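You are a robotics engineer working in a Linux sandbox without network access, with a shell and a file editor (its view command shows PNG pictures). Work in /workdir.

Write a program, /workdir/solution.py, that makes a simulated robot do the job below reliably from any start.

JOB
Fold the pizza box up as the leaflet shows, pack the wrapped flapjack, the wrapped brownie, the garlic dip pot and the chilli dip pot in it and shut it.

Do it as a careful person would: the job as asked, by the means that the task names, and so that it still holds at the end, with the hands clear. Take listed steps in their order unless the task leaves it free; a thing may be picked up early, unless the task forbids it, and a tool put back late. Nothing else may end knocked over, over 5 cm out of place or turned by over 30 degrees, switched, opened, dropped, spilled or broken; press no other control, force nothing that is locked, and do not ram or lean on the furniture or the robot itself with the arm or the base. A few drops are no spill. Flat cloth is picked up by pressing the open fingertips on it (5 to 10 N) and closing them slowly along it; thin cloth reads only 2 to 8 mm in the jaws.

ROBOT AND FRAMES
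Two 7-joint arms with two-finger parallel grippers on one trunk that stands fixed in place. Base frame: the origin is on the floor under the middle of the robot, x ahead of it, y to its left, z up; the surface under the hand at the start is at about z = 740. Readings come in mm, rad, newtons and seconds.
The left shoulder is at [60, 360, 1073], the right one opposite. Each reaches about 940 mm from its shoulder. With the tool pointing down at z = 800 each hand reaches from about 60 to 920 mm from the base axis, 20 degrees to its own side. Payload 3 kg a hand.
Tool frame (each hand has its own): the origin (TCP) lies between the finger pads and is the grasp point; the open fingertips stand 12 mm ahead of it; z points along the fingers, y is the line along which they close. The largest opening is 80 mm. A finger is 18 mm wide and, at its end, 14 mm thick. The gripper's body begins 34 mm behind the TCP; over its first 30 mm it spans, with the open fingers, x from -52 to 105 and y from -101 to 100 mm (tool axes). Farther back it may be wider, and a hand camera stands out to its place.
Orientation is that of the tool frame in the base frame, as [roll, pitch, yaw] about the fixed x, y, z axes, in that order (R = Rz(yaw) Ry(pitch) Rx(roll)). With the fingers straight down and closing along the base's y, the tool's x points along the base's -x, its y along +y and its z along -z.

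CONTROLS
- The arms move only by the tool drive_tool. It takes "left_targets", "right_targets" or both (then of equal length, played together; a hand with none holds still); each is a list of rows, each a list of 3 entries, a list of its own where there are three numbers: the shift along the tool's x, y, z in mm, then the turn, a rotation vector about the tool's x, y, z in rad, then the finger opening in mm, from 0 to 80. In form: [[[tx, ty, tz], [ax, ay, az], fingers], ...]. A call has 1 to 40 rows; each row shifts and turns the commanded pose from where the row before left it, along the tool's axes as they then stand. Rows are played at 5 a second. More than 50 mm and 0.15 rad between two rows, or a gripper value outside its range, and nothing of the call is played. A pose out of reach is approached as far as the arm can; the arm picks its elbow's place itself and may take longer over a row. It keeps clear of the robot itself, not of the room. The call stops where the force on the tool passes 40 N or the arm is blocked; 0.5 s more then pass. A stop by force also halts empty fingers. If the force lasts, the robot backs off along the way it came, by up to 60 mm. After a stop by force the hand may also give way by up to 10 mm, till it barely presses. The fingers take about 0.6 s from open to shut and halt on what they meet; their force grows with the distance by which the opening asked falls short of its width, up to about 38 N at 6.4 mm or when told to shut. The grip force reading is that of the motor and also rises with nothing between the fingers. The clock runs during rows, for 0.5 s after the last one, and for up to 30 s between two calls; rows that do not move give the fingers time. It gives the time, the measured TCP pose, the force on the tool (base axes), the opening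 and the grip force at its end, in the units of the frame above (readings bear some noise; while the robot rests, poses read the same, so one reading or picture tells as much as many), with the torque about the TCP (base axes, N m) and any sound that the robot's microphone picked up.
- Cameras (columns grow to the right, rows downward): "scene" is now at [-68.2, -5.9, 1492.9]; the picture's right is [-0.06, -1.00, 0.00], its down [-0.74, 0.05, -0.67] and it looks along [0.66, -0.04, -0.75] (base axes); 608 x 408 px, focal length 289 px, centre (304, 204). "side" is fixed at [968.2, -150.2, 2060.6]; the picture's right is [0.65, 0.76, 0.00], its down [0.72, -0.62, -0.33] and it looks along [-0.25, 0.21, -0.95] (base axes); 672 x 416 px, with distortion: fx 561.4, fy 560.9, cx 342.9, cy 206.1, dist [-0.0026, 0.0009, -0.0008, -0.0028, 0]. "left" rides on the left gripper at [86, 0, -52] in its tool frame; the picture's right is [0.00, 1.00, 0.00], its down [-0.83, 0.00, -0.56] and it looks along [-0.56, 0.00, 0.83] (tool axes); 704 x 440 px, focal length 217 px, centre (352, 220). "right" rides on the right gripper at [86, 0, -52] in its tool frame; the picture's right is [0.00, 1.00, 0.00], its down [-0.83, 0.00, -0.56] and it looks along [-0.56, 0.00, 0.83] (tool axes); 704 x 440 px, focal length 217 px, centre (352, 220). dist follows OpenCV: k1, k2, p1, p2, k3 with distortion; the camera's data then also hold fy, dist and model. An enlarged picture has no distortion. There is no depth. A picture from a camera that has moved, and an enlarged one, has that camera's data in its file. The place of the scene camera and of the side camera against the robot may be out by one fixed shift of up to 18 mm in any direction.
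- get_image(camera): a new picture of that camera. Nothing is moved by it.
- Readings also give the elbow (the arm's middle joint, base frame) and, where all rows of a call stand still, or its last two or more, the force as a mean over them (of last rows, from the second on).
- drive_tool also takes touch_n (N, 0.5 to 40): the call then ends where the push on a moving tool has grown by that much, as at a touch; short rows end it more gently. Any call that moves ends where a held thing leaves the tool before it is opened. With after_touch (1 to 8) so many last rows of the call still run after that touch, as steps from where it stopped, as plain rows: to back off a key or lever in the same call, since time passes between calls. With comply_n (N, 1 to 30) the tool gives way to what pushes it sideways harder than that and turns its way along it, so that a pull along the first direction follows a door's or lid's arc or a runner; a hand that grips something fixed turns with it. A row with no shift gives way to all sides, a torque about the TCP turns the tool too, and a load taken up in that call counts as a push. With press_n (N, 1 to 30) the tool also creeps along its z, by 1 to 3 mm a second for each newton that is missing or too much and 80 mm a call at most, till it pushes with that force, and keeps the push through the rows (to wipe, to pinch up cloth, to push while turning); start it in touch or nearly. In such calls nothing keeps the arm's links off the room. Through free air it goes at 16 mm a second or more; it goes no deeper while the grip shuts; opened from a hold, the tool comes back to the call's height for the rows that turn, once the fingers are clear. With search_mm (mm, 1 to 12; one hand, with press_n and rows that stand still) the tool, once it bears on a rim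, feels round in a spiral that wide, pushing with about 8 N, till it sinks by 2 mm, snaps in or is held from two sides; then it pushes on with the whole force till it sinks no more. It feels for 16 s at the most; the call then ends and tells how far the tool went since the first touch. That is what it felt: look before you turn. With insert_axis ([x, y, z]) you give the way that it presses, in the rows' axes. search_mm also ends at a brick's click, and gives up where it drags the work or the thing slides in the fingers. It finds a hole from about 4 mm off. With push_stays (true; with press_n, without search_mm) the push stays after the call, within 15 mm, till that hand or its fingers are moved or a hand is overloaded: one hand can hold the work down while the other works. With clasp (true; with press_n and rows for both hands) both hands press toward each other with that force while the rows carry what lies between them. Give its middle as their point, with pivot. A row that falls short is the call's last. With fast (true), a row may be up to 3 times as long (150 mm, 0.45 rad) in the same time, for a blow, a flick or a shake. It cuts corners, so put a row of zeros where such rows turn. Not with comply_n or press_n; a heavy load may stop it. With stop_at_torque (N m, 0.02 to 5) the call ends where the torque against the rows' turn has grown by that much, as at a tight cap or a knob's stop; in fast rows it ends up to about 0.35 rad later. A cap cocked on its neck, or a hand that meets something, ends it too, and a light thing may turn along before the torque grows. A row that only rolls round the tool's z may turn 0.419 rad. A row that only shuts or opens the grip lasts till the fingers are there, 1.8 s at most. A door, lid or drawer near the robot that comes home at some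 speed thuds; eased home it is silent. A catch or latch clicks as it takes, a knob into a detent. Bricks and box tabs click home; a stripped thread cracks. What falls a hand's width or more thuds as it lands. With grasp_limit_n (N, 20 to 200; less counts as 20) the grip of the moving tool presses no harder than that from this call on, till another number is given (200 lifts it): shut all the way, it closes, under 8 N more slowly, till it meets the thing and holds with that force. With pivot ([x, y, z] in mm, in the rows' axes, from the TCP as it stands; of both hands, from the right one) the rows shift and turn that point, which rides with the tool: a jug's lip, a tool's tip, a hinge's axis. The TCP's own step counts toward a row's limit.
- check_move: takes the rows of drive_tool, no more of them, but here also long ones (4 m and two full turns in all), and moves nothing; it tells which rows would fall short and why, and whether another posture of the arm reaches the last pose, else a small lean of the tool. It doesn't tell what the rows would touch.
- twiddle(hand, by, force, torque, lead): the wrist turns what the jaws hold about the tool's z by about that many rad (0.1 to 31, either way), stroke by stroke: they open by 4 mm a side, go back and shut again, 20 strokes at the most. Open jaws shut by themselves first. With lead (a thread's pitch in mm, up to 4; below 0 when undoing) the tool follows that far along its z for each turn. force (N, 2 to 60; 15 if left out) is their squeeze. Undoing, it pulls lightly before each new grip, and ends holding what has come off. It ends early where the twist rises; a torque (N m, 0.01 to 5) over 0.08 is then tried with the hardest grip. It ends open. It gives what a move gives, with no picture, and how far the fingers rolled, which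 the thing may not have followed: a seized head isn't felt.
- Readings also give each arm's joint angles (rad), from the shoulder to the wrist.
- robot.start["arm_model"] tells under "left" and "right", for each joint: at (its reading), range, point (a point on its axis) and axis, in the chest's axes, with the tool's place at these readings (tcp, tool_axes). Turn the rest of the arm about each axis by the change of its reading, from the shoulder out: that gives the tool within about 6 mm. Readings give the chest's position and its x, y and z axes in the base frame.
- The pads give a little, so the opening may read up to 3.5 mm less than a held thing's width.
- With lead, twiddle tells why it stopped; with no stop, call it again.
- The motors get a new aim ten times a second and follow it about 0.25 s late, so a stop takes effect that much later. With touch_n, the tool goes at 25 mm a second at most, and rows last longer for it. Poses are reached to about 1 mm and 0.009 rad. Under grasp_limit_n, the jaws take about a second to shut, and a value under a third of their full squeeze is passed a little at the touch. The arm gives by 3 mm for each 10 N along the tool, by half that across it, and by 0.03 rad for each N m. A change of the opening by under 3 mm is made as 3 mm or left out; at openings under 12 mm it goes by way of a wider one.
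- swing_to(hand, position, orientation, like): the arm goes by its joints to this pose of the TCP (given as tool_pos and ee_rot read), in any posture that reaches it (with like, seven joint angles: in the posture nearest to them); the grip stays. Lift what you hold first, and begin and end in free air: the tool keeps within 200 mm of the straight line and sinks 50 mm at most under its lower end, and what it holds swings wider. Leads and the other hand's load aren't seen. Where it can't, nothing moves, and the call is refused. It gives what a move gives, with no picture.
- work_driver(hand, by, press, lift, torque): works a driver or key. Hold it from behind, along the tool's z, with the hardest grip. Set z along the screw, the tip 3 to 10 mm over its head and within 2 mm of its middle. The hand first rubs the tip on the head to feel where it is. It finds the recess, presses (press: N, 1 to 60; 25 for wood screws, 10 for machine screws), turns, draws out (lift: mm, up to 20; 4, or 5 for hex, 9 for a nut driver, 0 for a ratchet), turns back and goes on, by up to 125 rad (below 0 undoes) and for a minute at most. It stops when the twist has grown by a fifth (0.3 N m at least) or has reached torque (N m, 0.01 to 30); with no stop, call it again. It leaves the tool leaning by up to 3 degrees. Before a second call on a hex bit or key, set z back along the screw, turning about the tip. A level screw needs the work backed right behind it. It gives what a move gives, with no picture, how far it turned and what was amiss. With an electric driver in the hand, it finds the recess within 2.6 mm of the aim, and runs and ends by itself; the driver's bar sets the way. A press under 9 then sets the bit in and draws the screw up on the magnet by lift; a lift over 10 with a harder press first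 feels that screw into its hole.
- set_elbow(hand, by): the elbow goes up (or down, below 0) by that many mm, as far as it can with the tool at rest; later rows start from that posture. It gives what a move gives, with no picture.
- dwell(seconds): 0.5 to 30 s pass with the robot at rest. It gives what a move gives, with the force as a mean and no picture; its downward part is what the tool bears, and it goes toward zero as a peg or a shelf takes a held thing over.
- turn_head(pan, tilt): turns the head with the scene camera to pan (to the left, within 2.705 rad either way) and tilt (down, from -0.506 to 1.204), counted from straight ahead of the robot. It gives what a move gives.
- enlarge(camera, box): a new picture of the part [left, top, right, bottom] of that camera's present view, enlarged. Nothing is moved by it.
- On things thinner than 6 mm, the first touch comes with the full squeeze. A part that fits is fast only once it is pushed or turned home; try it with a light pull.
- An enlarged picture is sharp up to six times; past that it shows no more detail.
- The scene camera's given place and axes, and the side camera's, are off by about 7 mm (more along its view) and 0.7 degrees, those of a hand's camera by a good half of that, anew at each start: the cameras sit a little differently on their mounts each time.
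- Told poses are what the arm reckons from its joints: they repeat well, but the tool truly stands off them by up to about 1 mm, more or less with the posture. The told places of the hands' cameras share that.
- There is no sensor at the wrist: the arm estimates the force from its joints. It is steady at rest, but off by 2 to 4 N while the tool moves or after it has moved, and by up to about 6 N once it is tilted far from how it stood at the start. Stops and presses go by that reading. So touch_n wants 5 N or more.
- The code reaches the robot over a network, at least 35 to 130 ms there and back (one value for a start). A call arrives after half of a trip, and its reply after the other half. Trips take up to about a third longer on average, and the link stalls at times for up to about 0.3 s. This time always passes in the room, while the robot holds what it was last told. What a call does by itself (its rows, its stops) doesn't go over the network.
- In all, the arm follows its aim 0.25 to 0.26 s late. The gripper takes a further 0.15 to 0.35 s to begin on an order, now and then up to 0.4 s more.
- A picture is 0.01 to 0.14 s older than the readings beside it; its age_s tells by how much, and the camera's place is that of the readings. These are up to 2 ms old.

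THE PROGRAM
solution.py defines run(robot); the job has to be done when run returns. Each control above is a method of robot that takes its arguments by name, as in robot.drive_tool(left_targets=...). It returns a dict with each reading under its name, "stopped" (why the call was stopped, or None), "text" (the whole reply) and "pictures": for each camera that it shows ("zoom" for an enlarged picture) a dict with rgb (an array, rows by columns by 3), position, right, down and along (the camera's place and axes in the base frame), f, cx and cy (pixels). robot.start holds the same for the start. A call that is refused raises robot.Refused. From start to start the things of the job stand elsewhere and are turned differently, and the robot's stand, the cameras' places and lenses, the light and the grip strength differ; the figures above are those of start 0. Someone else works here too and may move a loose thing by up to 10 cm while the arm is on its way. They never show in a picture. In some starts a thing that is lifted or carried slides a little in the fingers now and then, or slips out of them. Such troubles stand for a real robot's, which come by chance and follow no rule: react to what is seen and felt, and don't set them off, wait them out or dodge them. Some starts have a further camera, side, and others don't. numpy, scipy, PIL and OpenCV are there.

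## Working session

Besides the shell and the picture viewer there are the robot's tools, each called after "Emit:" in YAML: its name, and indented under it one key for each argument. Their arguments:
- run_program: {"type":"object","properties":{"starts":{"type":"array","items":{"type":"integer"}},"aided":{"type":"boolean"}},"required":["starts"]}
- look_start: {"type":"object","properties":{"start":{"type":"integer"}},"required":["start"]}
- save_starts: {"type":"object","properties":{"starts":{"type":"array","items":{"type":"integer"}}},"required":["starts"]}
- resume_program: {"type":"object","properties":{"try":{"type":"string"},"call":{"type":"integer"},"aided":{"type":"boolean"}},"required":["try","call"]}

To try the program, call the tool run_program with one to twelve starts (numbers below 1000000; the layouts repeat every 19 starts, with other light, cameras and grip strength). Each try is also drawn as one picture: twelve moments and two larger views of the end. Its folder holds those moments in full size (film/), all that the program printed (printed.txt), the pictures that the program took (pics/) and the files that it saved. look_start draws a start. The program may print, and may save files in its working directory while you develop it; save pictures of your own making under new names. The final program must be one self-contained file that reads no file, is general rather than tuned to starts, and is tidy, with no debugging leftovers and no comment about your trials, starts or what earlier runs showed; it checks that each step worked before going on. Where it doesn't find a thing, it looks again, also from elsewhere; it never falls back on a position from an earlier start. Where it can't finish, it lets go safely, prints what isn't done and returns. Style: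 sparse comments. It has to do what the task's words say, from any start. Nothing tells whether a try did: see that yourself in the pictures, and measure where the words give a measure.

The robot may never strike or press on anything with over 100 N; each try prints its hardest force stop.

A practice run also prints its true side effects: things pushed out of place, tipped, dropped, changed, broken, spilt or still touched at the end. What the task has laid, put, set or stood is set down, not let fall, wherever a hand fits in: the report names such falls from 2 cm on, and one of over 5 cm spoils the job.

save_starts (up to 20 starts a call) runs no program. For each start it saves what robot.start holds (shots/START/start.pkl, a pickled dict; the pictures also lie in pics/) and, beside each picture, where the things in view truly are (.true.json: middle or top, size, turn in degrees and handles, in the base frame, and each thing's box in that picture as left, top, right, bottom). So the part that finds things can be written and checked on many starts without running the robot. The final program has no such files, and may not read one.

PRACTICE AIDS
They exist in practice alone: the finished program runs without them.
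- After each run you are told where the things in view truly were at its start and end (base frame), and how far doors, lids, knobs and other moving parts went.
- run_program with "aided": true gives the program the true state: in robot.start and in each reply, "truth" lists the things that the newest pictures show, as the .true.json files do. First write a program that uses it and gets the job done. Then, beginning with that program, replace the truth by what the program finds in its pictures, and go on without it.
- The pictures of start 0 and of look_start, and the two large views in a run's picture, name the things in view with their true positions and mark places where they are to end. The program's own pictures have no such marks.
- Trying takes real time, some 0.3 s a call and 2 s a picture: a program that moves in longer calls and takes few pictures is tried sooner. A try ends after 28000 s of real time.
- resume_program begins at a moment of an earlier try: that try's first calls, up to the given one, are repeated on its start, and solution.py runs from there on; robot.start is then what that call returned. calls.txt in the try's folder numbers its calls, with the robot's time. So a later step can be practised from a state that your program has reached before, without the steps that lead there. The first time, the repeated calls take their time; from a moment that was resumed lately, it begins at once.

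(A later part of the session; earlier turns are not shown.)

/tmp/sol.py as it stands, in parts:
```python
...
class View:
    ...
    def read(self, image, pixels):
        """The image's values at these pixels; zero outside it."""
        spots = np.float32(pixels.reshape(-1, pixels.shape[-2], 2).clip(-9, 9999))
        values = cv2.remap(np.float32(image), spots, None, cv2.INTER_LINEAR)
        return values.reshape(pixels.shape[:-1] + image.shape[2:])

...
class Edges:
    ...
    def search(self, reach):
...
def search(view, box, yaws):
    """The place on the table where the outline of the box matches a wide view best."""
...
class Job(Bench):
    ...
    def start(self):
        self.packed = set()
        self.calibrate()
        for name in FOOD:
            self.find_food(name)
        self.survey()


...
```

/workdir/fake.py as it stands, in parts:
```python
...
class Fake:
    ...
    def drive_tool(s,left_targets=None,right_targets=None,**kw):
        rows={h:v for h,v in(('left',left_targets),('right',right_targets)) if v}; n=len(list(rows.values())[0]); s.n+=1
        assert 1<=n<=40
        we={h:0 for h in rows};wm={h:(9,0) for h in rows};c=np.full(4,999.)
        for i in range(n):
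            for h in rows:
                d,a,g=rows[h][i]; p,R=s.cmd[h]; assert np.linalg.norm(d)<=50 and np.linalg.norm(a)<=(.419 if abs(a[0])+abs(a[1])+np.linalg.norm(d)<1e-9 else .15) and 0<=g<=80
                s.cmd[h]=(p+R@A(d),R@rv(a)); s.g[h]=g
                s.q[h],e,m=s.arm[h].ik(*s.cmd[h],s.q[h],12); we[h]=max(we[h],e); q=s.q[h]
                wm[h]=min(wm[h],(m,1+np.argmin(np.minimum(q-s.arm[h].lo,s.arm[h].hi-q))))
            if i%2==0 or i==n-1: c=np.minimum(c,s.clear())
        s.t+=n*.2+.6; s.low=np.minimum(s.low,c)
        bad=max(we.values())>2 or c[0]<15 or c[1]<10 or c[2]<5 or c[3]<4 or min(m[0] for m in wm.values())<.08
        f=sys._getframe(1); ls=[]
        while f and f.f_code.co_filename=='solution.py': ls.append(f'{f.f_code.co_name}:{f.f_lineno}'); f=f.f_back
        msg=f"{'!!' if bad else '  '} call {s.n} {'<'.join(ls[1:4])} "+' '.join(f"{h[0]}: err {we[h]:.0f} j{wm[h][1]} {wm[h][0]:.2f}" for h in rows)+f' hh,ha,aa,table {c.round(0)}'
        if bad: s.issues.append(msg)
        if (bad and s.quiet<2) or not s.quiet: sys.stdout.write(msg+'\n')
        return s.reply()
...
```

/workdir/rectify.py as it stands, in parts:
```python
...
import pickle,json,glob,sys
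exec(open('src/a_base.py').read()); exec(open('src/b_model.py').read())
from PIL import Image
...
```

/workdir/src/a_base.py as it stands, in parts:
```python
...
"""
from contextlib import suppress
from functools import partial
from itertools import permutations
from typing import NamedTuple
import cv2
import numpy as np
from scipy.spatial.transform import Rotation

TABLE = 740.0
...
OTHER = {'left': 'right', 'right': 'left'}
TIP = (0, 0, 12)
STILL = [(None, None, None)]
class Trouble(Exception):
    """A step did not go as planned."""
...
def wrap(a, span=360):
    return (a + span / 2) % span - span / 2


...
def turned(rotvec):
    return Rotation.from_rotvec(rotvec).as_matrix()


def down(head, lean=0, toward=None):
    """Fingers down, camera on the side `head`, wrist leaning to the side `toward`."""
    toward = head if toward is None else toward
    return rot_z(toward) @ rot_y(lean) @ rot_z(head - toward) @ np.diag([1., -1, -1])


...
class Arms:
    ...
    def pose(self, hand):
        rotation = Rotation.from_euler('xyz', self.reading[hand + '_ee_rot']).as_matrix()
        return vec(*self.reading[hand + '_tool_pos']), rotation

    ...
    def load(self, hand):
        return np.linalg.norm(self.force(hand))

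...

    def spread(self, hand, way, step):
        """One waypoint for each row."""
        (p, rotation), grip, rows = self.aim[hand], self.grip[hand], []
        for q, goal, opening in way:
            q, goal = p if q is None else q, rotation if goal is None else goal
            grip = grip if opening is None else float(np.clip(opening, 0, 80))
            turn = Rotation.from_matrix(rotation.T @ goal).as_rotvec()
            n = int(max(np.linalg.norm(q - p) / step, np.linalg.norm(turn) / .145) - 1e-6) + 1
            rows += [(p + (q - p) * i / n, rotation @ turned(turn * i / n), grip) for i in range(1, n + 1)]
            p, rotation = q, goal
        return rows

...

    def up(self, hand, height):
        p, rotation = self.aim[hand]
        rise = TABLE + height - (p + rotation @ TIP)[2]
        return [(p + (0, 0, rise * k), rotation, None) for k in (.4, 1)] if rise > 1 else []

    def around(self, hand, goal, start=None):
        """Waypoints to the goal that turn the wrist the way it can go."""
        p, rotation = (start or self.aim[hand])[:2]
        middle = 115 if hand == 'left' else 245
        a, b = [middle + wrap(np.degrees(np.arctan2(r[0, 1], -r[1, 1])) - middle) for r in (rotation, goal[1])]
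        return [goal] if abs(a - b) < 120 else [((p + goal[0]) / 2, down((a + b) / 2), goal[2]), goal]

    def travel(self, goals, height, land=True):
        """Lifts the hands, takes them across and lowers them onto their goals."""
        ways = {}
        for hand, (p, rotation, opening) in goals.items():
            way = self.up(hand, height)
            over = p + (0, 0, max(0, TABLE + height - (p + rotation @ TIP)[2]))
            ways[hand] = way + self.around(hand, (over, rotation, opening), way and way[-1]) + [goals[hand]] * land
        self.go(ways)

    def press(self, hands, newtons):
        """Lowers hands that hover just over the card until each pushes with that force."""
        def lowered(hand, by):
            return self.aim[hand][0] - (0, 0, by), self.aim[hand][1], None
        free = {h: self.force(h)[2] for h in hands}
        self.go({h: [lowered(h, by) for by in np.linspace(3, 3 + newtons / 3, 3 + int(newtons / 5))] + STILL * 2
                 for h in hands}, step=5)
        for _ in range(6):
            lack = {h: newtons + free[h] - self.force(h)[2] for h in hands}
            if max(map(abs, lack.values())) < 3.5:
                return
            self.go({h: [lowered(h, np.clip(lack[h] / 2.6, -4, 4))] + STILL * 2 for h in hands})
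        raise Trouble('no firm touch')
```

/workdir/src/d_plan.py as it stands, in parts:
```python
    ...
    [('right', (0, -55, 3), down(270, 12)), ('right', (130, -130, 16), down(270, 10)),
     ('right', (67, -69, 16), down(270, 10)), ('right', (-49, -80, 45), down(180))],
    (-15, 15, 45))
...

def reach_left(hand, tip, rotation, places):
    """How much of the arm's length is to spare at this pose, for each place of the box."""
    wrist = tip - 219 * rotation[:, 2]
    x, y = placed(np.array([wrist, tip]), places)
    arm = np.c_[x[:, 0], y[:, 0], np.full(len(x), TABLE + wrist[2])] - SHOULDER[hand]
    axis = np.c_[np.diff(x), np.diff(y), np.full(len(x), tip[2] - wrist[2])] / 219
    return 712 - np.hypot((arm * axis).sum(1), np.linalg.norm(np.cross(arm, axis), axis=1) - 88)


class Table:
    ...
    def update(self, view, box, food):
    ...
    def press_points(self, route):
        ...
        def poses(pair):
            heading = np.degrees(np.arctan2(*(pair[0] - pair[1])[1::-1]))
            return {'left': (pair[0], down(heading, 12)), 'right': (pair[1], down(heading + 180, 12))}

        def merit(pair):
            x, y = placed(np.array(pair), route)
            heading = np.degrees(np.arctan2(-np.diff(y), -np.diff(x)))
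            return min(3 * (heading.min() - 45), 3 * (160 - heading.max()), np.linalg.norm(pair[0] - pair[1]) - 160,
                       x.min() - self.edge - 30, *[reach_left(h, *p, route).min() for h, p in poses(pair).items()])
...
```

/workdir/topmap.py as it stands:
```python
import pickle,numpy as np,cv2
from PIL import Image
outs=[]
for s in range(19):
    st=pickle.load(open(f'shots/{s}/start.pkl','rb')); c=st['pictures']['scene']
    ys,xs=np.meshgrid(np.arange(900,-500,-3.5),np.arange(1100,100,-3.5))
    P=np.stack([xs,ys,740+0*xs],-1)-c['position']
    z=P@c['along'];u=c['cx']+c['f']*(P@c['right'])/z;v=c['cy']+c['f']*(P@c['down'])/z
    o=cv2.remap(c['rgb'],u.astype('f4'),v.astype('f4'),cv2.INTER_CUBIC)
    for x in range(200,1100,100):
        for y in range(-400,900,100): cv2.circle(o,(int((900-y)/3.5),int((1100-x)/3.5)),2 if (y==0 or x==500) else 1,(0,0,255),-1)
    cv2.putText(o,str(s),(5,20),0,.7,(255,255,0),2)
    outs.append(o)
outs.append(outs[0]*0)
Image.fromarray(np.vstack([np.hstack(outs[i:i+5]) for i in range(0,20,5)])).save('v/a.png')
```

View /workdir/v/a.png

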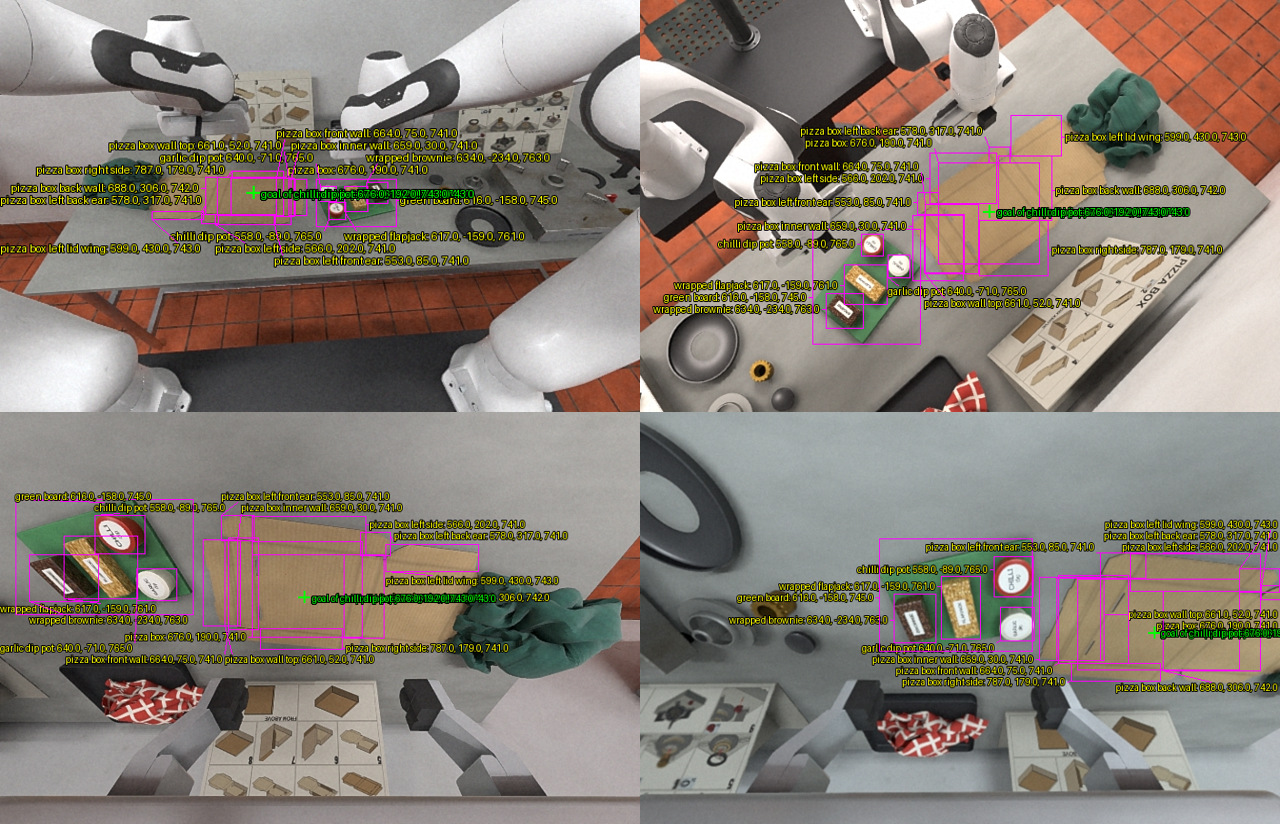

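```bash
cd /workdir && python3 topmap.py && (python3 fake2.py 0,1,2,3,4,5,6,7,8,9 q > /tmp/a.txt & python3 fake2.py 10,11,12,13,14,15,16,17,18 q > /tmp/b.txt; wait; cat /tmp/a.txt /tmp/b.txt)
```

```text
0: [676. 190.  -6.] first side up [579. 184.  77.] m12 back ears in [510. 200.  15.] m37 back wall up [460.  90.   0.] m17 | time 392 calls 196 low [  2. -45. -73.  22.] issues 92
1: [602. 187.  29.] first side up [550. 250.  90.] m20 back ears in [490. 200.  15.] m39 back wall up [400. 120.   5.] m36 | time 393 calls 196 low [ 1. 13.  1. 21.] issues 6
2: [675.  82.   3.] first side up [630.  80.  85.] m36 back ears in [550. 140.  15.] m35 back wall up [490.  40.   0.] m33 | time 393 calls 196 low [  2. -27. -35.  20.] issues 4
3: [633. 116.  46.] first side up [570. 140.  90.] m37 back ears in [520. 130.  15.] m35 back wall up [450.  70.   5.] m40 | time 393 calls 196 low [ 2. 21. 32. 21.] issues 93
4: [596. 150.  -9.] first side up [560. 250.  85.] m22 back ears in [510. 200.  15.] m37 back wall up [410. 110.   5.] m37 | time 405 calls 201 low [  1.  -4. -23.  21.] issues 15
5: [626. 213.  34.] first side up [570. 220.  85.] m32 back ears in [460. 250.  15.] m38 back wall up [410. 140.   0.] m18 | time 391 calls 196 low [  2. -48. -68.  22.] issues 150
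6: [646. 158.  83.] first side up [570. 180.  90.] m32 back ears in [490. 220.  15.] m39 back wall up [420. 110.   0.] m33 | time 393 calls 196 low [ 3. 16. -4. 22.] issues 4
7: [605. 203.  90.] first side up [560. 210.  90.] m31 back ears in [460. 210.  15.] m36 back wall up [400. 120.   5.] m36 | time 394 calls 196 low [ 1. 13. -6. 21.] issues 5
8: [590. 200.  71.] first side up [570. 240.  75.] m21 back ears in [480. 220.  15.] m37 back wall up [400. 120.   5.] m36 | time 392 calls 196 low [ 1. 13. -7. 22.] issues 7
9: [658. 279.   1.] first side up [550. 280.  85.] m9 back ears in [420. 330.  10.] m38 back wall up [400. 180.   5.] m-12 | time 390 calls 196 low [  1. -48. -68.  21.] issues 152
10: [668. 189.  -5.] first side up [587. 184.  78.] m42 back ears in [540. 150.  15.] m39 back wall up [450.  70.   5.] m40 | time 393 calls 196 low [ 1. -6. -8. 21.] issues 3
11: [623. 152. -11.] first side up [560. 160.  90.] m31 back ears in [460. 160.  15.] m43 back wall up [410. 110.   5.] m37 | time 406 calls 201 low [  2.  12. -23.  21.] issues 14
12: [573. 243.  15.] first side up [560. 250.  85.] m20 back ears in [500. 210.  15.] m35 back wall up [400. 120.   5.] m36 | time 393 calls 196 low [ 0. 13. -4. 21.] issues 6
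13: [570. 191.  60.] first side up [550. 250.  90.] m20 back ears in [460. 250.  15.] m35 back wall up [400. 130.   0.] m32 | time 390 calls 196 low [ 3. 17. -6. 20.] issues 3
14: [621. 213. 128.] first side up [580. 200.  85.] m39 back ears in [530. 170.  15.] m37 back wall up [440.  80.   5.] m39 | time 397 calls 196 low [ 1. -0. -0. 21.] issues 3
15: [622. 104.   6.] first side up [580. 150.  95.] m36 back ears in [470. 130.  15.] m35 back wall up [430.  90.   5.] m39 | time 408 calls 201 low [  1.   5. -24.  22.] issues 6
16: [574. 161.   8.] first side up [560. 210.  90.] m31 back ears in [470. 190.  15.] m38 back wall up [400. 120.   5.] m36 | time 398 calls 196 low [  1. -46. -71.  21.] issues 87
17: [631. 217. 125.] first side up [590. 200.  80.] m41 back ears in [510. 200.  15.] m37 back wall up [440.  90.   0.] m35 | time 392 calls 196 low [  2. -47. -83.  20.] issues 63
18: [593. 166.  28.] first side up [560. 180.  95.] m20 back ears in [510. 150.  15.] m40 back wall up [440.  80.   5.] m39 | time 395 calls 196 low [  2. -47. -83.  21.] issues 90
```

View /workdir/v/a.png

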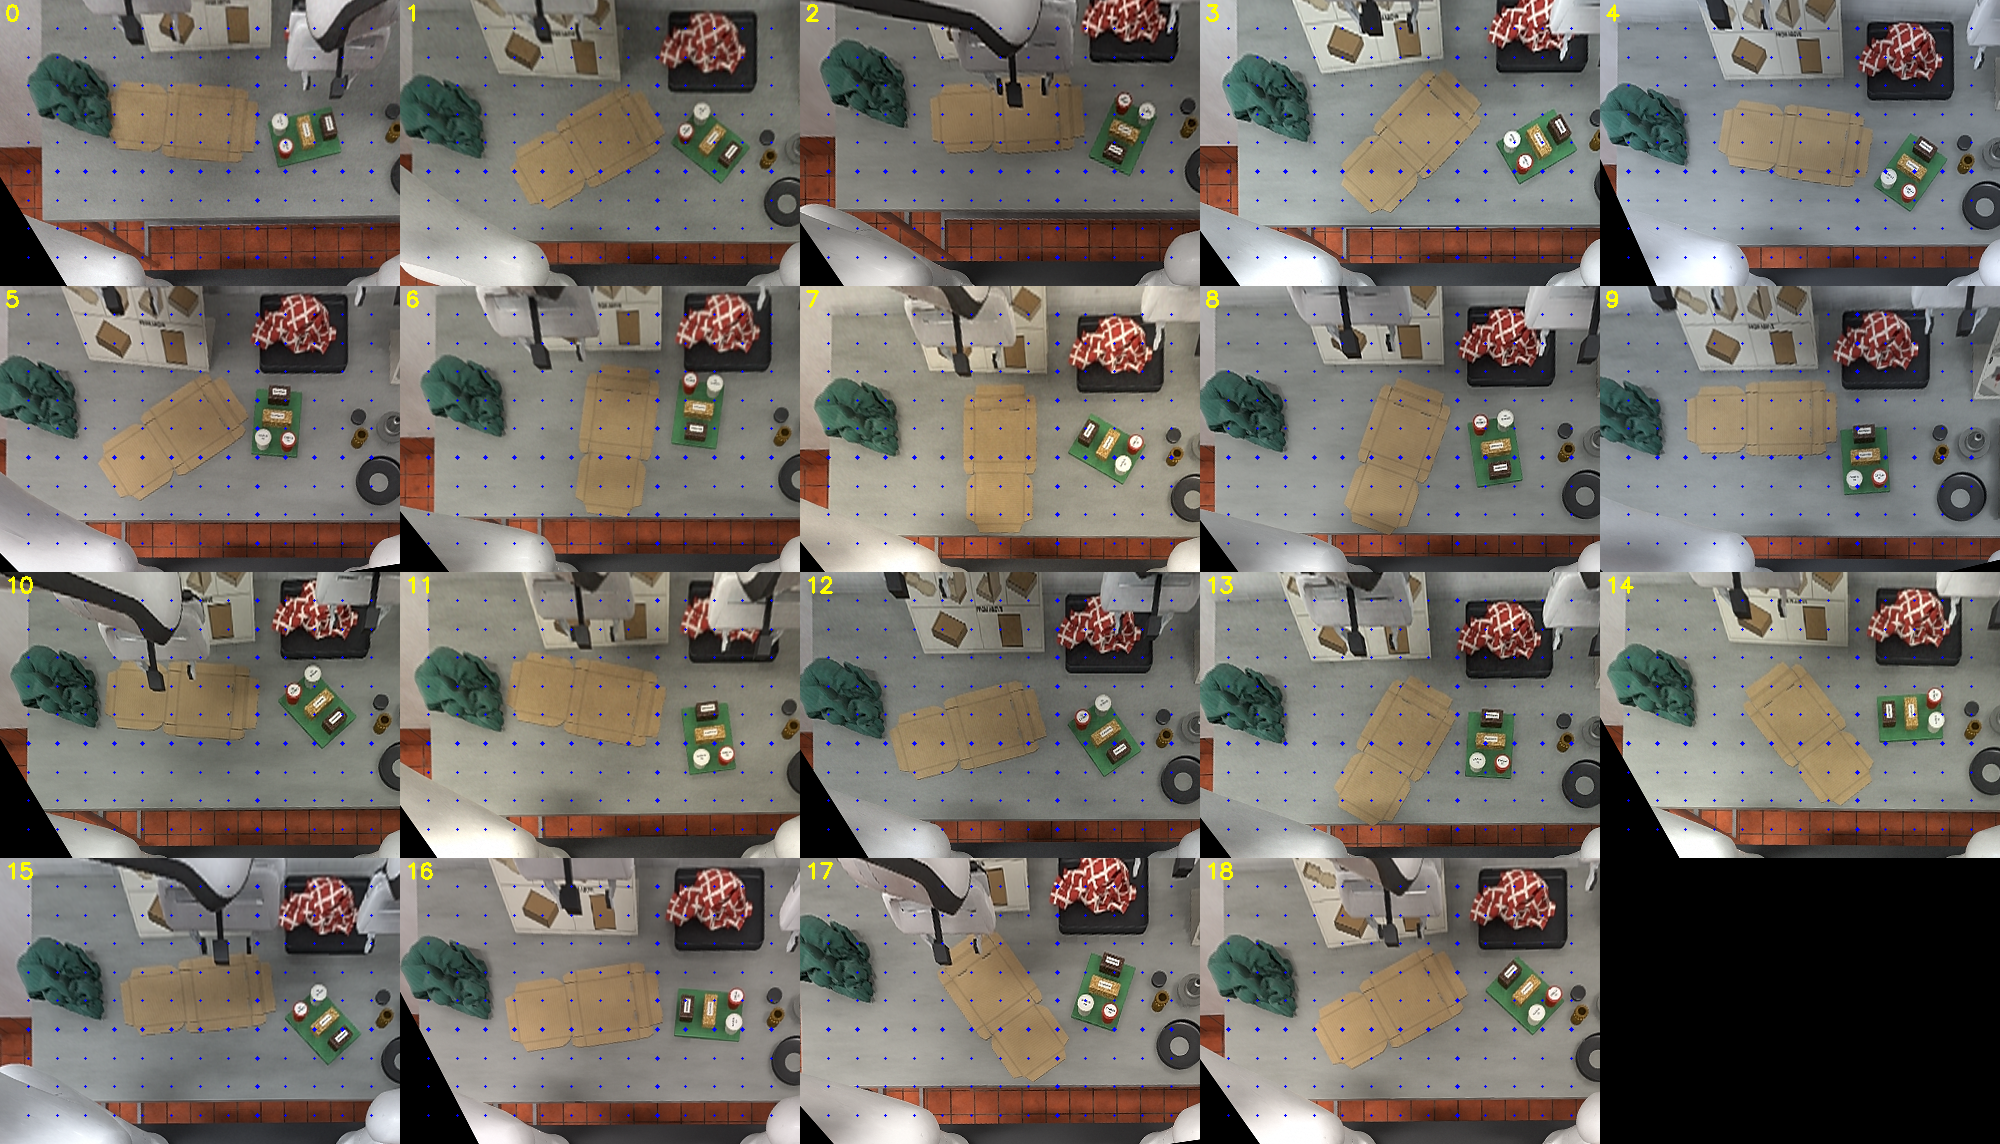

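```bash
cd /workdir && (for n in 0 3 5 9 16; do python3 fake2.py $n | (head -5; tail -1|cut -c1-20); done > /tmp/a.txt & for n in 17 18 4 11 2 15; do python3 fake2.py $n | (head -5; tail -1|cut -c1-20); done > /tmp/b.txt; wait; cat /tmp/a.txt /tmp/b.txt)
```

```text
!! call 8 travel:190 l: err 783 j6 0.00 r: err 0 j2 0.64 hh,ha,aa,table [150. 128.  68.  67.]
!! call 9 travel:190<approach:734<raise_side:825 l: err 1291 j2 0.00 r: err 0 j2 0.77 hh,ha,aa,table [ 81. 124. 183.  98.]
!! call 10 travel:190<approach:736<raise_side:825 l: err 1240 j3 0.00 r: err 0 j2 0.64 hh,ha,aa,table [ 84. 133. 188.  31.]
!! call 12 raise_side:830<carry_out:1122 l: err 1319 j2 0.00 hh,ha,aa,table [ 65. 113. 212.  28.]
!! call 13 raise_side:837<carry_out:1122 l: err 1264 j3 0.00 hh,ha,aa,table [ 61. 109. 192.  28.]
0: [676. 190.  -6.] 
!! call 8 travel:190 l: err 679 j6 0.00 r: err 0 j2 0.67 hh,ha,aa,table [143. 111.  42.  66.]
!! call 9 travel:190<approach:734<raise_side:825 l: err 1236 j3 0.00 r: err 0 j2 0.80 hh,ha,aa,table [ 85. 133. 228.  97.]
!! call 10 travel:190<approach:736<raise_side:825 l: err 1245 j2 0.00 r: err 0 j2 0.67 hh,ha,aa,table [ 85. 133. 292.  30.]
!! call 12 raise_side:830<carry_out:1122 l: err 1396 j2 0.00 hh,ha,aa,table [ 66. 114. 278.  27.]
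!! call 13 raise_side:837<carry_out:1122 l: err 1413 j2 0.00 hh,ha,aa,table [ 62. 110. 316.  27.]
3: [633. 116.  46.] 
!! call 8 travel:190 l: err 904 j6 0.00 r: err 0 j2 0.53 hh,ha,aa,table [148. 119.  61.  66.]
!! call 9 travel:190<approach:734<raise_side:825 l: err 1301 j2 0.00 r: err 0 j2 0.68 hh,ha,aa,table [ 84. 132. 230.  97.]
!! call 10 travel:190<approach:736<raise_side:825 l: err 1243 j2 0.00 r: err 0 j2 0.54 hh,ha,aa,table [ 84. 132. 175.  30.]
!! call 12 raise_side:830<carry_out:1122 l: err 1306 j2 0.00 hh,ha,aa,table [ 64. 113. 211.  27.]
!! call 13 raise_side:837<carry_out:1122 l: err 1305 j3 0.00 hh,ha,aa,table [ 60. 109. 188.  27.]
5: [626. 213.  34.] 
!! call 7 slide:764<settle:752<carry_out:1121 l: err 0 j4 0.40 r: err 5 j2 0.18 hh,ha,aa,table [150. 145.  75.  38.]
!! call 8 travel:190 l: err 997 j6 0.00 r: err 0 j2 0.43 hh,ha,aa,table [149. 122.  65.  66.]
!! call 9 travel:190<approach:734<raise_side:825 l: err 1359 j2 0.00 r: err 0 j2 0.61 hh,ha,aa,table [ 86. 134. 181.  97.]
!! call 10 travel:190<approach:736<raise_side:825 l: err 1298 j2 0.00 r: err 0 j2 0.45 hh,ha,aa,table [ 86. 134. 148.  30.]
!! call 12 raise_side:830<carry_out:1122 l: err 1327 j2 0.00 hh,ha,aa,table [ 66. 114. 170.  27.]
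9: [658. 279.   1.] 
!! call 8 travel:190 l: err 824 j6 0.00 r: err 0 j2 0.50 hh,ha,aa,table [143. 114.  56.  66.]
!! call 9 travel:190<approach:734<raise_side:825 l: err 1318 j2 0.00 r: err 0 j2 0.65 hh,ha,aa,table [ 85. 134. 283.  97.]
!! call 10 travel:190<approach:736<raise_side:825 l: err 1246 j2 0.00 r: err 0 j2 0.51 hh,ha,aa,table [ 85. 134. 235.  30.]
!! call 12 raise_side:830<carry_out:1122 l: err 1368 j2 0.00 hh,ha,aa,table [ 66. 114. 239.  27.]
!! call 13 raise_side:837<carry_out:1122 l: err 1425 j2 0.00 hh,ha,aa,table [ 62. 110. 284.  27.]
16: [574. 161.   8.]
!! call 48 travel:190<fold_ears:869<carry_out:1122 l: err 0 j4 0.07 hh,ha,aa,table [94. 84. 33. 37.]
!! call 51 travel:190 l: err 625 j6 0.00 r: err 0 j2 0.90 hh,ha,aa,table [91. 83. 59. 66.]
!! call 52 travel:190<approach:734<fold_ears:864 l: err 444 j6 0.00 r: err 0 j2 0.65 hh,ha,aa,table [110.  87.  31. 109.]
!! call 53 travel:190<approach:736<fold_ears:864 l: err 33 j6 0.00 r: err 0 j2 0.53 hh,ha,aa,table [111. 100.  27.  41.]
!! call 54  l: err 0 j6 0.05 hh,ha,aa,table [112.  99.  27.  38.]
!! call 8 travel:190 l: err 729 j6 0.00 r: err 0 j2 0.81 hh,ha,aa,table [95. 66. 25. 66.]
!! call 9 travel:190<approach:734<raise_side:825 l: err 1197 j2 0.00 r: err 0 j2 0.68 hh,ha,aa,table [ 85. 133. 245.  97.]
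!! call 10 travel:190<approach:736<raise_side:825 l: err 1518 j2 0.00 r: err 0 j2 0.55 hh,ha,aa,table [ 85. 133. 349.  30.]
!! call 12 raise_side:830<carry_out:1122 l: err 1559 j2 0.00 hh,ha,aa,table [ 65. 113. 375.  27.]
!! call 13 raise_side:837<carry_out:1122 l: err 1447 j2 0.00 hh,ha,aa,table [ 61. 109. 372.  27.]
18: [593. 166.  28.]
!! call 8 travel:190 l: err 2 j4 0.00 r: err 0 j2 0.60 hh,ha,aa,table [150. 123. 114.  66.]
!! call 17 raise_side:830<carry_out:1122 l: err 0 j1 0.31 hh,ha,aa,table [66.  7.  1. 27.]
!! call 18 raise_side:837<carry_out:1122 l: err 0 j1 0.34 hh,ha,aa,table [62.  4. -3. 27.]
!! call 19 raise_side:837<carry_out:1122 l: err 0 j1 0.34 hh,ha,aa,table [58.  1. -6. 27.]
!! call 20 raise_side:837<carry_out:1122 l: err 0 j1 0.35 hh,ha,aa,table [ 54.  -2. -10.  27.]
!! call 8 travel:190 l: err 0 j4 0.07 r: err 0 j2 0.70 hh,ha,aa,table [150. 144. 103.  66.]
!! call 13 travel:190 l: err 0 j4 0.07 r: err 0 j2 0.62 hh,ha,aa,table [143. 155. 145.  66.]
!! call 53 travel:190<fold_ears:869<carry_out:1122 l: err 101 j4 0.00 hh,ha,aa,table [ 92. 115. 144.  39.]
!! call 54 fold_ears:870<carry_out:1122 l: err 46 j4 0.00 hh,ha,aa,table [57. 99. 89. 39.]
!! call 56 travel:190 l: err 0 j4 0.06 r: err 0 j2 0.89 hh,ha,aa,table [ 90. 135. 121.  67.]
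!! call 31 raise_side:838<carry_out:1122 r: err 0 j2 0.60 hh,ha,aa,table [47. 61.  3. 26.]
!! call 55 fold_ears:870<carry_out:1122 r: err 0 j2 0.46 hh,ha,aa,table [58. 70. -1. 37.]
!! call 99 travel:190 l: err 0 j4 0.65 r: err 0 j4 0.44 hh,ha,aa,table [ 10. -27.   3.  86.]
!! call 105 travel:190 l: err 0 j4 0.66 r: err 0 j4 0.35 hh,ha,aa,table [  2. -20. -35.  92.]
2: [675.  82.   3.] first side up [630.  80.  85.] m36 back ears in [550. 140.  15.] m35 back wall up [490.  40.   0.] m33 | time 393 calls 196 low [  2. -27. -35.  20.] issues 4
!! call 12 slide:764<settle:752<carry_out:1121 l: err 0 j4 0.49 r: err 0 j2 0.78 hh,ha,aa,table [95. 72.  5. 39.]
!! call 13 travel:190 l: err 0 j4 0.22 r: err 0 j2 0.83 hh,ha,aa,table [95. 95.  5. 67.]
!! call 35 raise_side:837<carry_out:1122 r: err 0 j2 0.52 hh,ha,aa,table [49. 80.  4. 28.]
!! call 36 raise_side:838<carry_out:1122 r: err 0 j2 0.53 hh,ha,aa,table [47. 72. -1. 28.]
!! call 53 travel:190<fold_ears:869<carry_out:1122 l: err 0 j4 0.07 hh,ha,aa,table [92. 86. 57. 39.]
```

```bash
cd /workdir && python3 - <<'E'
import re
p='src/a_base.py'; s=open(p).read()
a=s.index("    def spread(self"); b=s.index("    def up(self")
s=s[:a]+'''    def spread(self, ways, step):
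        """One waypoint for each row; the hands reach their n-th waypoints together."""
        rows = {hand: [(*self.aim[hand], self.grip[hand])] for hand in ways}
        for stage in zip_longest(*ways.values(), fillvalue=STILL[0]):
            legs = {}
            for hand, goal in zip(ways, stage):
                p, rotation, _ = last = rows[hand][-1]
                q, end, grip = [old if new is None else new for old, new in zip(last, goal)]
                legs[hand] = p, rotation, q - p, turn_between(rotation, end), float(np.clip(grip, 0, 80))
            n = 1 + int(max(max(norm(leg[2]) / step, norm(leg[3]) / .145) for leg in legs.values()) - 1e-6)
            for hand, (p, rotation, shift, turn, grip) in legs.items():
                rows[hand] += [(p + shift * k, rotation @ turned(turn * k), grip) for k in np.arange(1, n + 1) / n]
        return {hand: way[1:] for hand, way in rows.items()}

    def go(self, ways, step=45, **options):
        """Plays the ways together. Raises Trouble where a hand is stopped or falls short."""
        rows, targets = self.spread(ways, step), {}
        for hand, way in rows.items():
            targets[hand + '_targets'] = [
                [((q - p) @ rotation).tolist(), turn_between(rotation, end).tolist(), grip]
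                for (p, rotation, *_), (q, end, grip) in zip([self.aim[hand], *way], way[:40])]
        self.reading = self.robot.drive_tool(**targets, **options)
        text, stopped = self.reading['text'], self.reading['stopped'] or ''
        self.clicks += sum(line.count('click') for line in text.split('\\n') if line.startswith('heard'))
        played = min(40, len(way))
        for hand, way in rows.items():
            *self.aim[hand], self.grip[hand] = way[played - 1]
        if stopped or 'out of reach' in text:
            self.aim.update({hand: self.pose(hand) for hand in ways})
            if 'left the tool' not in stopped:
                raise Trouble(stopped or 'a pose is out of reach')
            played = min(played, int(re.search(r'row (\\d+)', stopped)[1])) - 1
        if played < len(way):
            self.go({hand: way[played:] for hand, way in rows.items()}, step, **options)

'''+s[b:]
a=s.index("    def up(self"); b=s.index("    def press(self")
s=s[:a]+'''    def up(self, hand, height):
        p, rotation = self.aim[hand]
        rise = max(0, TABLE + height - (p + rotation @ TIP)[2])
        return [(p + (0, 0, rise * k), rotation, None) for k in (.4, 1)]

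    def travel(self, goals, height, land=True):
        """Lifts the hands, takes them across, turning each wrist the way it can go, and lowers them."""
        ways = {}
        for hand, (goal, end, opening) in goals.items():
            way = self.up(hand, height)
            p, rotation, _ = way[-1]
            over = goal + (0, 0, max(0, TABLE + height - (goal + end @ TIP)[2]))
            a, b = [HEADING[hand] + wrap(np.degrees(np.arctan2(r[0, 1], -r[1, 1])) - HEADING[hand])
                    for r in (rotation, end)]
            half = rotation @ turned(turn_between(rotation, end) / 2) if abs(a - b) < 120 else down((a + b) / 2)
            ways[hand] = way + [((p + over) / 2, half, opening), (over, end, opening)] + [goals[hand]] * land
        while len(way := next(iter(ways.values()))) > 1 and all(
                np.allclose(w[0][0], self.aim[h][0], atol=.5) and np.allclose(w[0][1], self.aim[h][1], atol=.003)
                for h, w in ways.items()):
            ways = {hand: way[1:] for hand, way in ways.items()}
        self.go(ways)

'''+s[b:]
s=s.replace("from contextlib","import re\nfrom contextlib").replace("import permutations","import permutations, zip_longest")
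s=s.replace("import numpy as np\n","import numpy as np\nfrom numpy.linalg import norm\n")
s=s.replace("TIP = (0","HEADING = {'left': 115, 'right': 245}  # where the hand camera stands with the wrist mid-range\nTIP = (0")
s=s.replace("def down(head","def turn_between(start, end):\n    return Rotation.from_matrix(start.T @ end).as_rotvec()\n\n\ndef down(head")
# simpler: no trimming loop
a=s.index("        while len(way := "); b=s.index("        self.go(ways)\n\n    def press")
s=s[:a]+s[b:]
open(p,'w').write(s)
import glob
for f in glob.glob('src/*.py'):
    s=open(f).read().replace('np.linalg.norm(','norm('); open(f,'w').write(s)
p='src/d_plan.py'; s=open(p).read()
s=s.replace("def reach_left(","def spare_reach(").replace("reach_left(","spare_reach(")
s=s.replace("""    return 712 - np.hypot((arm * axis).sum(1), norm(np.cross(arm, axis), axis=1) - 88)""",
"""    stretch = np.hypot((arm * axis).sum(1), norm(np.cross(arm, axis), axis=1) - 88)
    return np.minimum(712 - stretch, stretch - 265)""")
s=s.replace("""('right', (-49, -80, 45), down(180))],""","""('right', (-49, -80, 45), down(180)),
     ('left', (-135, 125, 65), down(90, 10)), ('left', (-67, 69, 65), down(90, 10))],""")
s=s.replace("down(heading, 12)","down(heading, 4)").replace("down(heading + 180, 12)","down(heading + 180, 4)")
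open(p,'w').write(s)
E
cat > F2 <<'E'
#!/bin/bash
(for n in 0 1 2 3 4 5 6 7 8 9; do python3 fake2.py $n | awk -v k=${1:-3} '/^!!/{if(c++<k)print;next}{print}'; done > /tmp/a.txt & for n in 10 11 12 13 14 15 16 17 18; do python3 fake2.py $n | awk -v k=${1:-3} '/^!!/{if(c++<k)print;next}{print}'; done > /tmp/b.txt; wait; cat /tmp/a.txt /tmp/b.txt | sed -E 's/<carry_out:[0-9]*//; s/first side up|back ears in|back wall up|hh,ha,aa,table//g; s/ +/ /g; s/\.([] ])/\1/g')
E
chmod +x F2; ./F2
```

```text
!! call 13 raise_side:838 l: err 0 j2 0.84 [61 7 2 28]
!! call 14 raise_side:838 l: err 0 j2 0.84 [57 5 -1 28]
!! call 15 raise_side:838 l: err 0 j2 0.84 [53 2 -5 28]
0: [676 190 -6] [579 184 77] m12 [550 180 -10] m30 [460 90 0] m17 | time 416 calls 196 low [26 -1 -8 22] issues 6
!! call 7 slide:765<settle:753 l: err 0 j4 0.50 r: err 0 j2 0.49 [ 72 31 -11 49]
!! call 8 travel:189 l: err 0 j4 0.43 r: err 0 j2 0.55 [72 86 -4 77]
!! call 15 raise_side:838 l: err 0 j2 1.00 [53 9 4 27]
1: [602 187 29] [550 250 90] m20 [530 230 -10] m16 [410 110 5] m37 | time 420 calls 196 low [ 26 7 -11 21] issues 5
!! call 31 raise_side:839 r: err 0 j2 0.60 [47 60 0 26]
!! call 100 travel:189<approach:735<tip_over:882 l: err 0 j1 0.02 r: err 0 j4 0.30 [147 147 70 123]
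!! call 101 travel:189<approach:737<tip_over:882 l: err 0 j1 0.01 [150 213 160 61]
2: [675 82 3] [630 80 85] m36 [640 120 -5] m34 [490 40 0] m33 | time 418 calls 196 low [25 17 0 20] issues 7
!! call 16 raise_side:838 l: err 0 j2 0.85 [50 8 2 27]
!! call 17 raise_side:839 l: err 0 j2 0.85 [47 10 3 27]
!! call 31 raise_side:839 r: err 0 j2 0.66 [48 48 0 27]
3: [633 116 46] [570 140 90] m37 [550 130 -10] m34 [470 50 5] m39 | time 420 calls 196 low [27 8 0 21] issues 9
!! call 10 travel:189<approach:737<slide:761 l: err 0 j4 0.59 r: err 0 j2 0.64 [73 57 2 52]
!! call 11 l: err 0 j4 0.65 r: err 0 j2 0.63 [73 56 2 49]
!! call 12 slide:765<settle:753 l: err 0 j4 0.57 r: err 0 j2 0.49 [ 73 56 -22 49]
4: [596 150 -9] [560 250 85] m22 [560 220 -5] m32 [410 110 5] m37 | time 429 calls 201 low [ 26 -0 -22 21] issues 10
!! call 5 travel:189<approach:737<slide:761 l: err 0 j4 0.75 r: err 0 j2 0.65 [79 22 2 52]
!! call 6 l: err 0 j4 0.80 r: err 0 j2 0.65 [79 22 1 49]
!! call 7 slide:765<settle:753 l: err 0 j4 0.28 r: err 0 j2 0.65 [79 22 -4 49]
5: [626 213 34] [570 220 85] m32 [540 230 -10] m22 [410 140 0] m18 | time 417 calls 196 low [25 0 -4 21] issues 81
!! call 31 raise_side:839 r: err 0 j2 0.59 [47 69 4 27]
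!! call 103 tip_over:885<raise_back:949 l: err 0 j2 0.07 [150 239 213 71]
6: [646 158 83] [570 180 90] m32 [540 190 -10] m22 [420 110 0] m33 | time 421 calls 196 low [26 27 4 22] issues 2
!! call 4 travel:189<approach:735<slide:761 l: err 0 j4 0.67 r: err 0 j2 0.95 [ 73 14 -12 120]
!! call 5 travel:189<approach:737<slide:761 l: err 0 j2 1.02 r: err 0 j2 0.82 [ 73 14 -12 53]
!! call 6 l: err 0 j2 1.01 r: err 0 j2 0.81 [ 73 14 -12 50]
7: [605 203 90] [560 210 90] m31 [540 170 -10] m22 [420 100 5] m35 | time 420 calls 196 low [ 27 13 -13 21] issues 6
!! call 14 raise_side:838 l: err 0 j2 0.92 [58 8 2 28]
!! call 15 raise_side:838 l: err 0 j2 0.92 [54 5 -1 28]
!! call 16 raise_side:838 l: err 0 j2 0.92 [50 2 -5 28]
8: [590 200 71] [570 240 75] m21 [560 220 -5] m29 [410 110 5] m37 | time 416 calls 196 low [26 2 -5 22] issues 5
!! call 4 travel:189<approach:735<slide:761 l: err 0 j4 0.67 r: err 0 j2 0.68 [ 74 13 -23 119]
!! call 5 travel:189<approach:737<slide:761 l: err 0 j2 0.90 r: err 0 j2 0.54 [ 74 13 -23 52]
!! call 6 l: err 0 j2 0.90 r: err 0 j2 0.54 [ 74 13 -20 49]
9: [658 279 1] [550 280 85] m9 [520 320 -10] m30 [400 180 5] m-12 | time 414 calls 196 low [ 27 -48 -35 21] issues 86
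!! call 13 raise_side:838 l: err 0 j2 0.82 [61 7 2 28]
!! call 14 raise_side:838 l: err 0 j2 0.82 [57 5 -1 28]
!! call 15 raise_side:838 l: err 0 j2 0.82 [53 2 -4 28]
10: [668 189 -5] [587 184 78] m42 [570 170 -5] m36 [460 60 5] m40 | time 416 calls 196 low [25 -1 -8 21] issues 6
!! call 10 travel:189<approach:737<slide:761 l: err 0 j4 0.30 r: err 0 j2 0.90 [80 51 5 52]
!! call 11 l: err 0 j4 0.44 r: err 0 j2 0.89 [80 50 4 49]
!! call 12 slide:765<settle:753 l: err 0 j4 0.36 r: err 0 j2 0.87 [ 80 50 -15 49]
11: [623 152 -11] [560 160 90] m31 [540 130 -10] m22 [460 60 5] m40 | time 432 calls 201 low [ 25 1 -15 21] issues 9
!! call 4 travel:189<approach:735<slide:761 l: err 0 j4 0.67 r: err 0 j2 0.96 [ 73 14 -11 119]
!! call 5 travel:189<approach:737<slide:761 l: err 0 j4 0.91 r: err 0 j2 0.83 [ 73 13 -12 52]
!! call 6 l: err 0 j4 0.95 r: err 0 j2 0.82 [ 73 13 -12 49]
12: [573 243 15] [560 250 85] m20 [570 220 0] m27 [420 100 5] m38 | time 415 calls 196 low [ 25 2 -16 21] issues 11
!! call 7 slide:765<settle:753 l: err 0 j4 0.50 r: err 0 j2 0.50 [74 71 -9 48]
!! call 8 travel:189 l: err 0 j4 0.43 r: err 0 j2 0.56 [73 85 -2 76]
!! call 16 raise_side:838 l: err 0 j2 1.00 [50 9 3 26]
13: [570 191 60] [550 250 90] m20 [540 220 -10] m28 [400 130 0] m32 | time 417 calls 196 low [28 9 -9 20] issues 4
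!! call 7 slide:765<settle:753 l: err 0 j4 0.95 r: err 0 j2 0.67 [ 74 14 -11 49]
!! call 8 travel:189 l: err 0 j4 0.75 r: err 0 j2 0.94 [ 75 15 -11 77]
!! call 103 tip_over:885<raise_back:949 l: err 0 j2 0.02 [150 241 222 72]
14: [621 213 128] [580 200 85] m39 [580 170 -5] m35 [460 60 5] m36 | time 420 calls 196 low [ 27 14 -11 21] issues 3
!! call 10 travel:189<approach:737<slide:761 l: err 0 j4 0.26 r: err 0 j2 0.85 [79 82 -7 53]
!! call 11 l: err 0 j4 0.42 r: err 0 j2 0.84 [79 80 -9 50]
!! call 12 slide:765<settle:753 l: err 0 j4 0.41 r: err 0 j2 0.83 [79 80 -9 50]
15: [622 104 6] [580 150 95] m36 [580 110 10] m29 [480 40 5] m39 | time 430 calls 201 low [25 62 -9 22] issues 8
!! call 4 travel:189<approach:735<slide:761 l: err 0 j4 0.67 r: err 0 j4 1.06 [ 74 15 -10 119]
!! call 5 travel:189<approach:737<slide:761 l: err 0 j4 1.00 r: err 0 j2 0.96 [ 74 15 -11 52]
!! call 6 l: err 0 j4 1.04 r: err 0 j2 0.95 [ 74 15 -11 49]
16: [574 161 8] [560 210 90] m31 [550 170 -5] m22 [440 80 5] m36 | time 422 calls 196 low [ 26 6 -11 21] issues 8
!! call 7 slide:765<settle:753 l: err 0 j4 1.00 r: err 0 j2 0.65 [ 75 14 -12 48]
!! call 8 travel:189 l: err 0 j4 0.75 r: err 0 j2 0.93 [ 75 14 -12 76]
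!! call 103 tip_over:885<raise_back:949 l: err 0 j2 0.07 [150 241 224 71]
17: [631 217 125] [590 200 80] m41 [570 210 -5] m42 [440 90 0] m35 | time 416 calls 196 low [ 28 14 -12 20] issues 3
!! call 7 slide:765<settle:753 l: err 0 j4 0.56 r: err 0 j2 0.60 [72 27 -1 49]
!! call 30 raise_side:838 r: err 0 j2 0.53 [49 64 2 28]
!! call 31 raise_side:839 r: err 0 j2 0.54 [46 52 -4 28]
18: [593 166 28] [560 180 95] m20 [530 110 -10] m23 [470 50 5] m39 | time 419 calls 196 low [26 15 -4 21] issues 3
```

```bash
cd /workdir && python3 - <<'E'
p='src/d_plan.py'; s=open(p).read()
s=s.replace("down(heading, 4)","down(heading, 10)").replace("down(heading + 180, 4)","down(heading + 180, 10)").replace("pair[1]) - 160","pair[1]) - 185").replace("stretch - 265","stretch - 245")
open(p,'w').write(s)
E
sed -i 's/c\[1\]<10 or c\[2\]<5/c[1]<0 or c[2]<-6/; s/<\.08$/<.02/' fake.py; ./F2 4
```

```text
!! call 8 travel:189 l: err 783 j6 0.00 r: err 0 j2 0.66 [150 122 58 70]
!! call 9 travel:189<approach:735<raise_side:826 l: err 1315 j2 0.00 r: err 0 j2 0.78 [ 85 133 232 98]
!! call 10 travel:189<approach:737<raise_side:826 l: err 1258 j2 0.00 r: err 0 j2 0.64 [ 84 133 197 31]
!! call 12 raise_side:831 l: err 1301 j2 0.00 [ 65 113 191 28]
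0: [676 190 -6] [579 184 77] m12 [540 180 -10] m33 [460 90 0] m17 | time 416 calls 196 low [ 26 -60 -94 22] issues 112
!! call 8 travel:189 l: err 944 j6 0.00 r: err 0 j2 0.76 [91 52 33 70]
!! call 9 travel:189<approach:735<raise_side:826 l: err 1434 j2 0.00 r: err 0 j2 0.60 [ 84 133 254 97]
!! call 10 travel:189<approach:737<raise_side:826 l: err 1277 j2 0.00 r: err 0 j2 0.46 [ 84 132 234 30]
!! call 12 raise_side:831 l: err 1345 j2 0.00 [ 64 113 232 27]
1: [602 187 29] [550 250 90] m20 [530 230 -5] m23 [410 110 5] m37 | time 418 calls 196 low [26 6 33 21] issues 91
2: [675 82 3] [630 80 85] m36 [640 120 -5] m34 [490 40 0] m33 | time 418 calls 196 low [25 18 2 20] issues 0
!! call 8 travel:189 l: err 679 j6 0.00 r: err 0 j2 0.69 [142 106 29 70]
!! call 9 travel:189<approach:735<raise_side:826 l: err 1210 j2 0.00 r: err 0 j2 0.80 [ 85 133 211 97]
!! call 10 travel:189<approach:737<raise_side:826 l: err 1304 j2 0.00 r: err 0 j2 0.67 [ 85 133 291 30]
!! call 12 raise_side:831 l: err 1385 j2 0.00 [ 66 114 309 27]
3: [633 116 46] [570 140 90] m37 [540 120 -5] m38 [470 50 5] m39 | time 416 calls 196 low [27 56 29 21] issues 92
4: [596 150 -9] [560 250 85] m22 [560 210 0] m37 [410 110 5] m37 | time 430 calls 201 low [26 36 29 21] issues 0
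!! call 8 travel:189 l: err 908 j6 0.00 r: err 0 j2 0.55 [146 113 44 70]
!! call 9 travel:189<approach:735<raise_side:826 l: err 1309 j2 0.00 r: err 0 j2 0.68 [ 84 132 212 97]
!! call 10 travel:189<approach:737<raise_side:826 l: err 1304 j2 0.00 r: err 0 j2 0.54 [ 84 132 211 30]
!! call 12 raise_side:831 l: err 1343 j2 0.00 [ 64 113 216 27]
5: [626 213 34] [570 220 85] m32 [530 230 -10] m28 [410 140 0] m18 | time 417 calls 196 low [25 0 44 21] issues 149
6: [646 158 83] [570 180 90] m32 [530 190 -5] m22 [420 110 0] m33 | time 419 calls 196 low [26 32 10 22] issues 0
7: [605 203 90] [560 210 90] m31 [520 180 -10] m26 [420 100 5] m35 | time 420 calls 196 low [27 31 15 21] issues 0
8: [590 200 71] [570 240 75] m21 [560 220 0] m36 [410 110 5] m37 | time 416 calls 196 low [26 10 4 22] issues 0
!! call 7 slide:765<settle:753 l: err 0 j4 0.37 r: err 7 j2 0.14 [150 131 52 42]
!! call 8 travel:189 l: err 1005 j6 0.00 r: err 676 j2 0.00 [148 71 48 33]
!! call 9 travel:189<approach:735<raise_side:826 l: err 1428 j2 0.00 r: err 676 j2 0.00 [ 86 104 212 34]
!! call 10 travel:189<approach:737<raise_side:826 l: err 1266 j2 0.00 r: err 221 j2 0.00 [ 86 125 164 30]
9: [658 279 1] [550 280 85] m9 [510 320 -10] m32 [400 180 5] m-12 | time 414 calls 196 low [ 27 -54 -72 21] issues 188
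10: [668 189 -5] [587 184 78] m42 [570 160 5] m37 [460 60 5] m40 | time 416 calls 196 low [25 13 8 21] issues 0
11: [623 152 -11] [560 160 90] m31 [520 130 -10] m25 [450 70 5] m40 | time 432 calls 201 low [25 6 -0 21] issues 0
!! call 8 travel:189 l: err 997 j6 0.00 r: err 0 j2 0.49 [147 115 43 70]
!! call 9 travel:189<approach:735<raise_side:826 l: err 1425 j2 0.00 r: err 0 j2 0.63 [ 85 133 219 98]
!! call 10 travel:189<approach:737<raise_side:826 l: err 1260 j2 0.00 r: err 0 j2 0.49 [ 85 133 196 31]
!! call 12 raise_side:831 l: err 1308 j2 0.00 [ 65 113 184 28]
12: [573 243 15] [560 250 85] m20 [560 220 0] m34 [420 100 5] m38 | time 416 calls 196 low [25 9 43 21] issues 91
13: [570 191 60] [550 250 90] m20 [540 220 -10] m28 [400 130 0] m32 | time 417 calls 196 low [28 30 15 20] issues 0
!! call 103 tip_over:885<raise_back:949 l: err 0 j2 0.02 [150 241 238 72]
14: [621 213 128] [580 200 85] m39 [580 170 -5] m35 [460 60 5] m36 | time 420 calls 196 low [27 26 2 21] issues 1
!! call 13 travel:189 l: err 698 j6 0.00 r: err 0 j2 0.56 [136 101 20 70]
!! call 14 travel:189<approach:735<raise_side:826 l: err 1138 j2 0.00 r: err 0 j2 0.69 [ 85 133 220 98]
!! call 15 travel:189<approach:737<raise_side:826 l: err 1365 j2 0.00 r: err 0 j2 0.56 [ 85 133 337 31]
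!! call 17 raise_side:831 l: err 1446 j2 0.00 [ 65 113 358 28]
15: [622 104 6] [580 150 95] m36 [580 110 10] m31 [480 40 5] m39 | time 431 calls 201 low [25 47 20 22] issues 92
!! call 8 travel:189 l: err 824 j6 0.00 r: err 0 j2 0.52 [142 106 38 70]
!! call 9 travel:189<approach:735<raise_side:826 l: err 1391 j2 0.00 r: err 0 j2 0.65 [ 85 134 286 97]
!! call 10 travel:189<approach:737<raise_side:826 l: err 1305 j2 0.00 r: err 0 j2 0.52 [ 85 134 251 30]
!! call 12 raise_side:831 l: err 1384 j2 0.00 [ 66 114 257 27]
16: [574 161 8] [560 210 90] m31 [550 170 0] m26 [440 80 5] m36 | time 422 calls 196 low [26 36 38 21] issues 91
17: [631 217 125] [590 200 80] m41 [570 200 0] m39 [440 90 0] m35 | time 416 calls 196 low [28 20 14 20] issues 0
!! call 8 travel:189 l: err 730 j6 0.00 r: err 0 j2 0.58 [136 100 25 70]
!! call 9 travel:189<approach:735<raise_side:826 l: err 1166 j2 0.00 r: err 0 j2 0.71 [ 85 133 236 97]
!! call 10 travel:189<approach:737<raise_side:826 l: err 1470 j2 0.00 r: err 0 j2 0.58 [ 85 133 315 30]
!! call 12 raise_side:831 l: err 1561 j2 0.00 [ 65 113 351 27]
18: [593 166 28] [560 180 95] m20 [520 110 -10] m33 [460 60 5] m40 | time 420 calls 196 low [26 32 25 21] issues 91
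```

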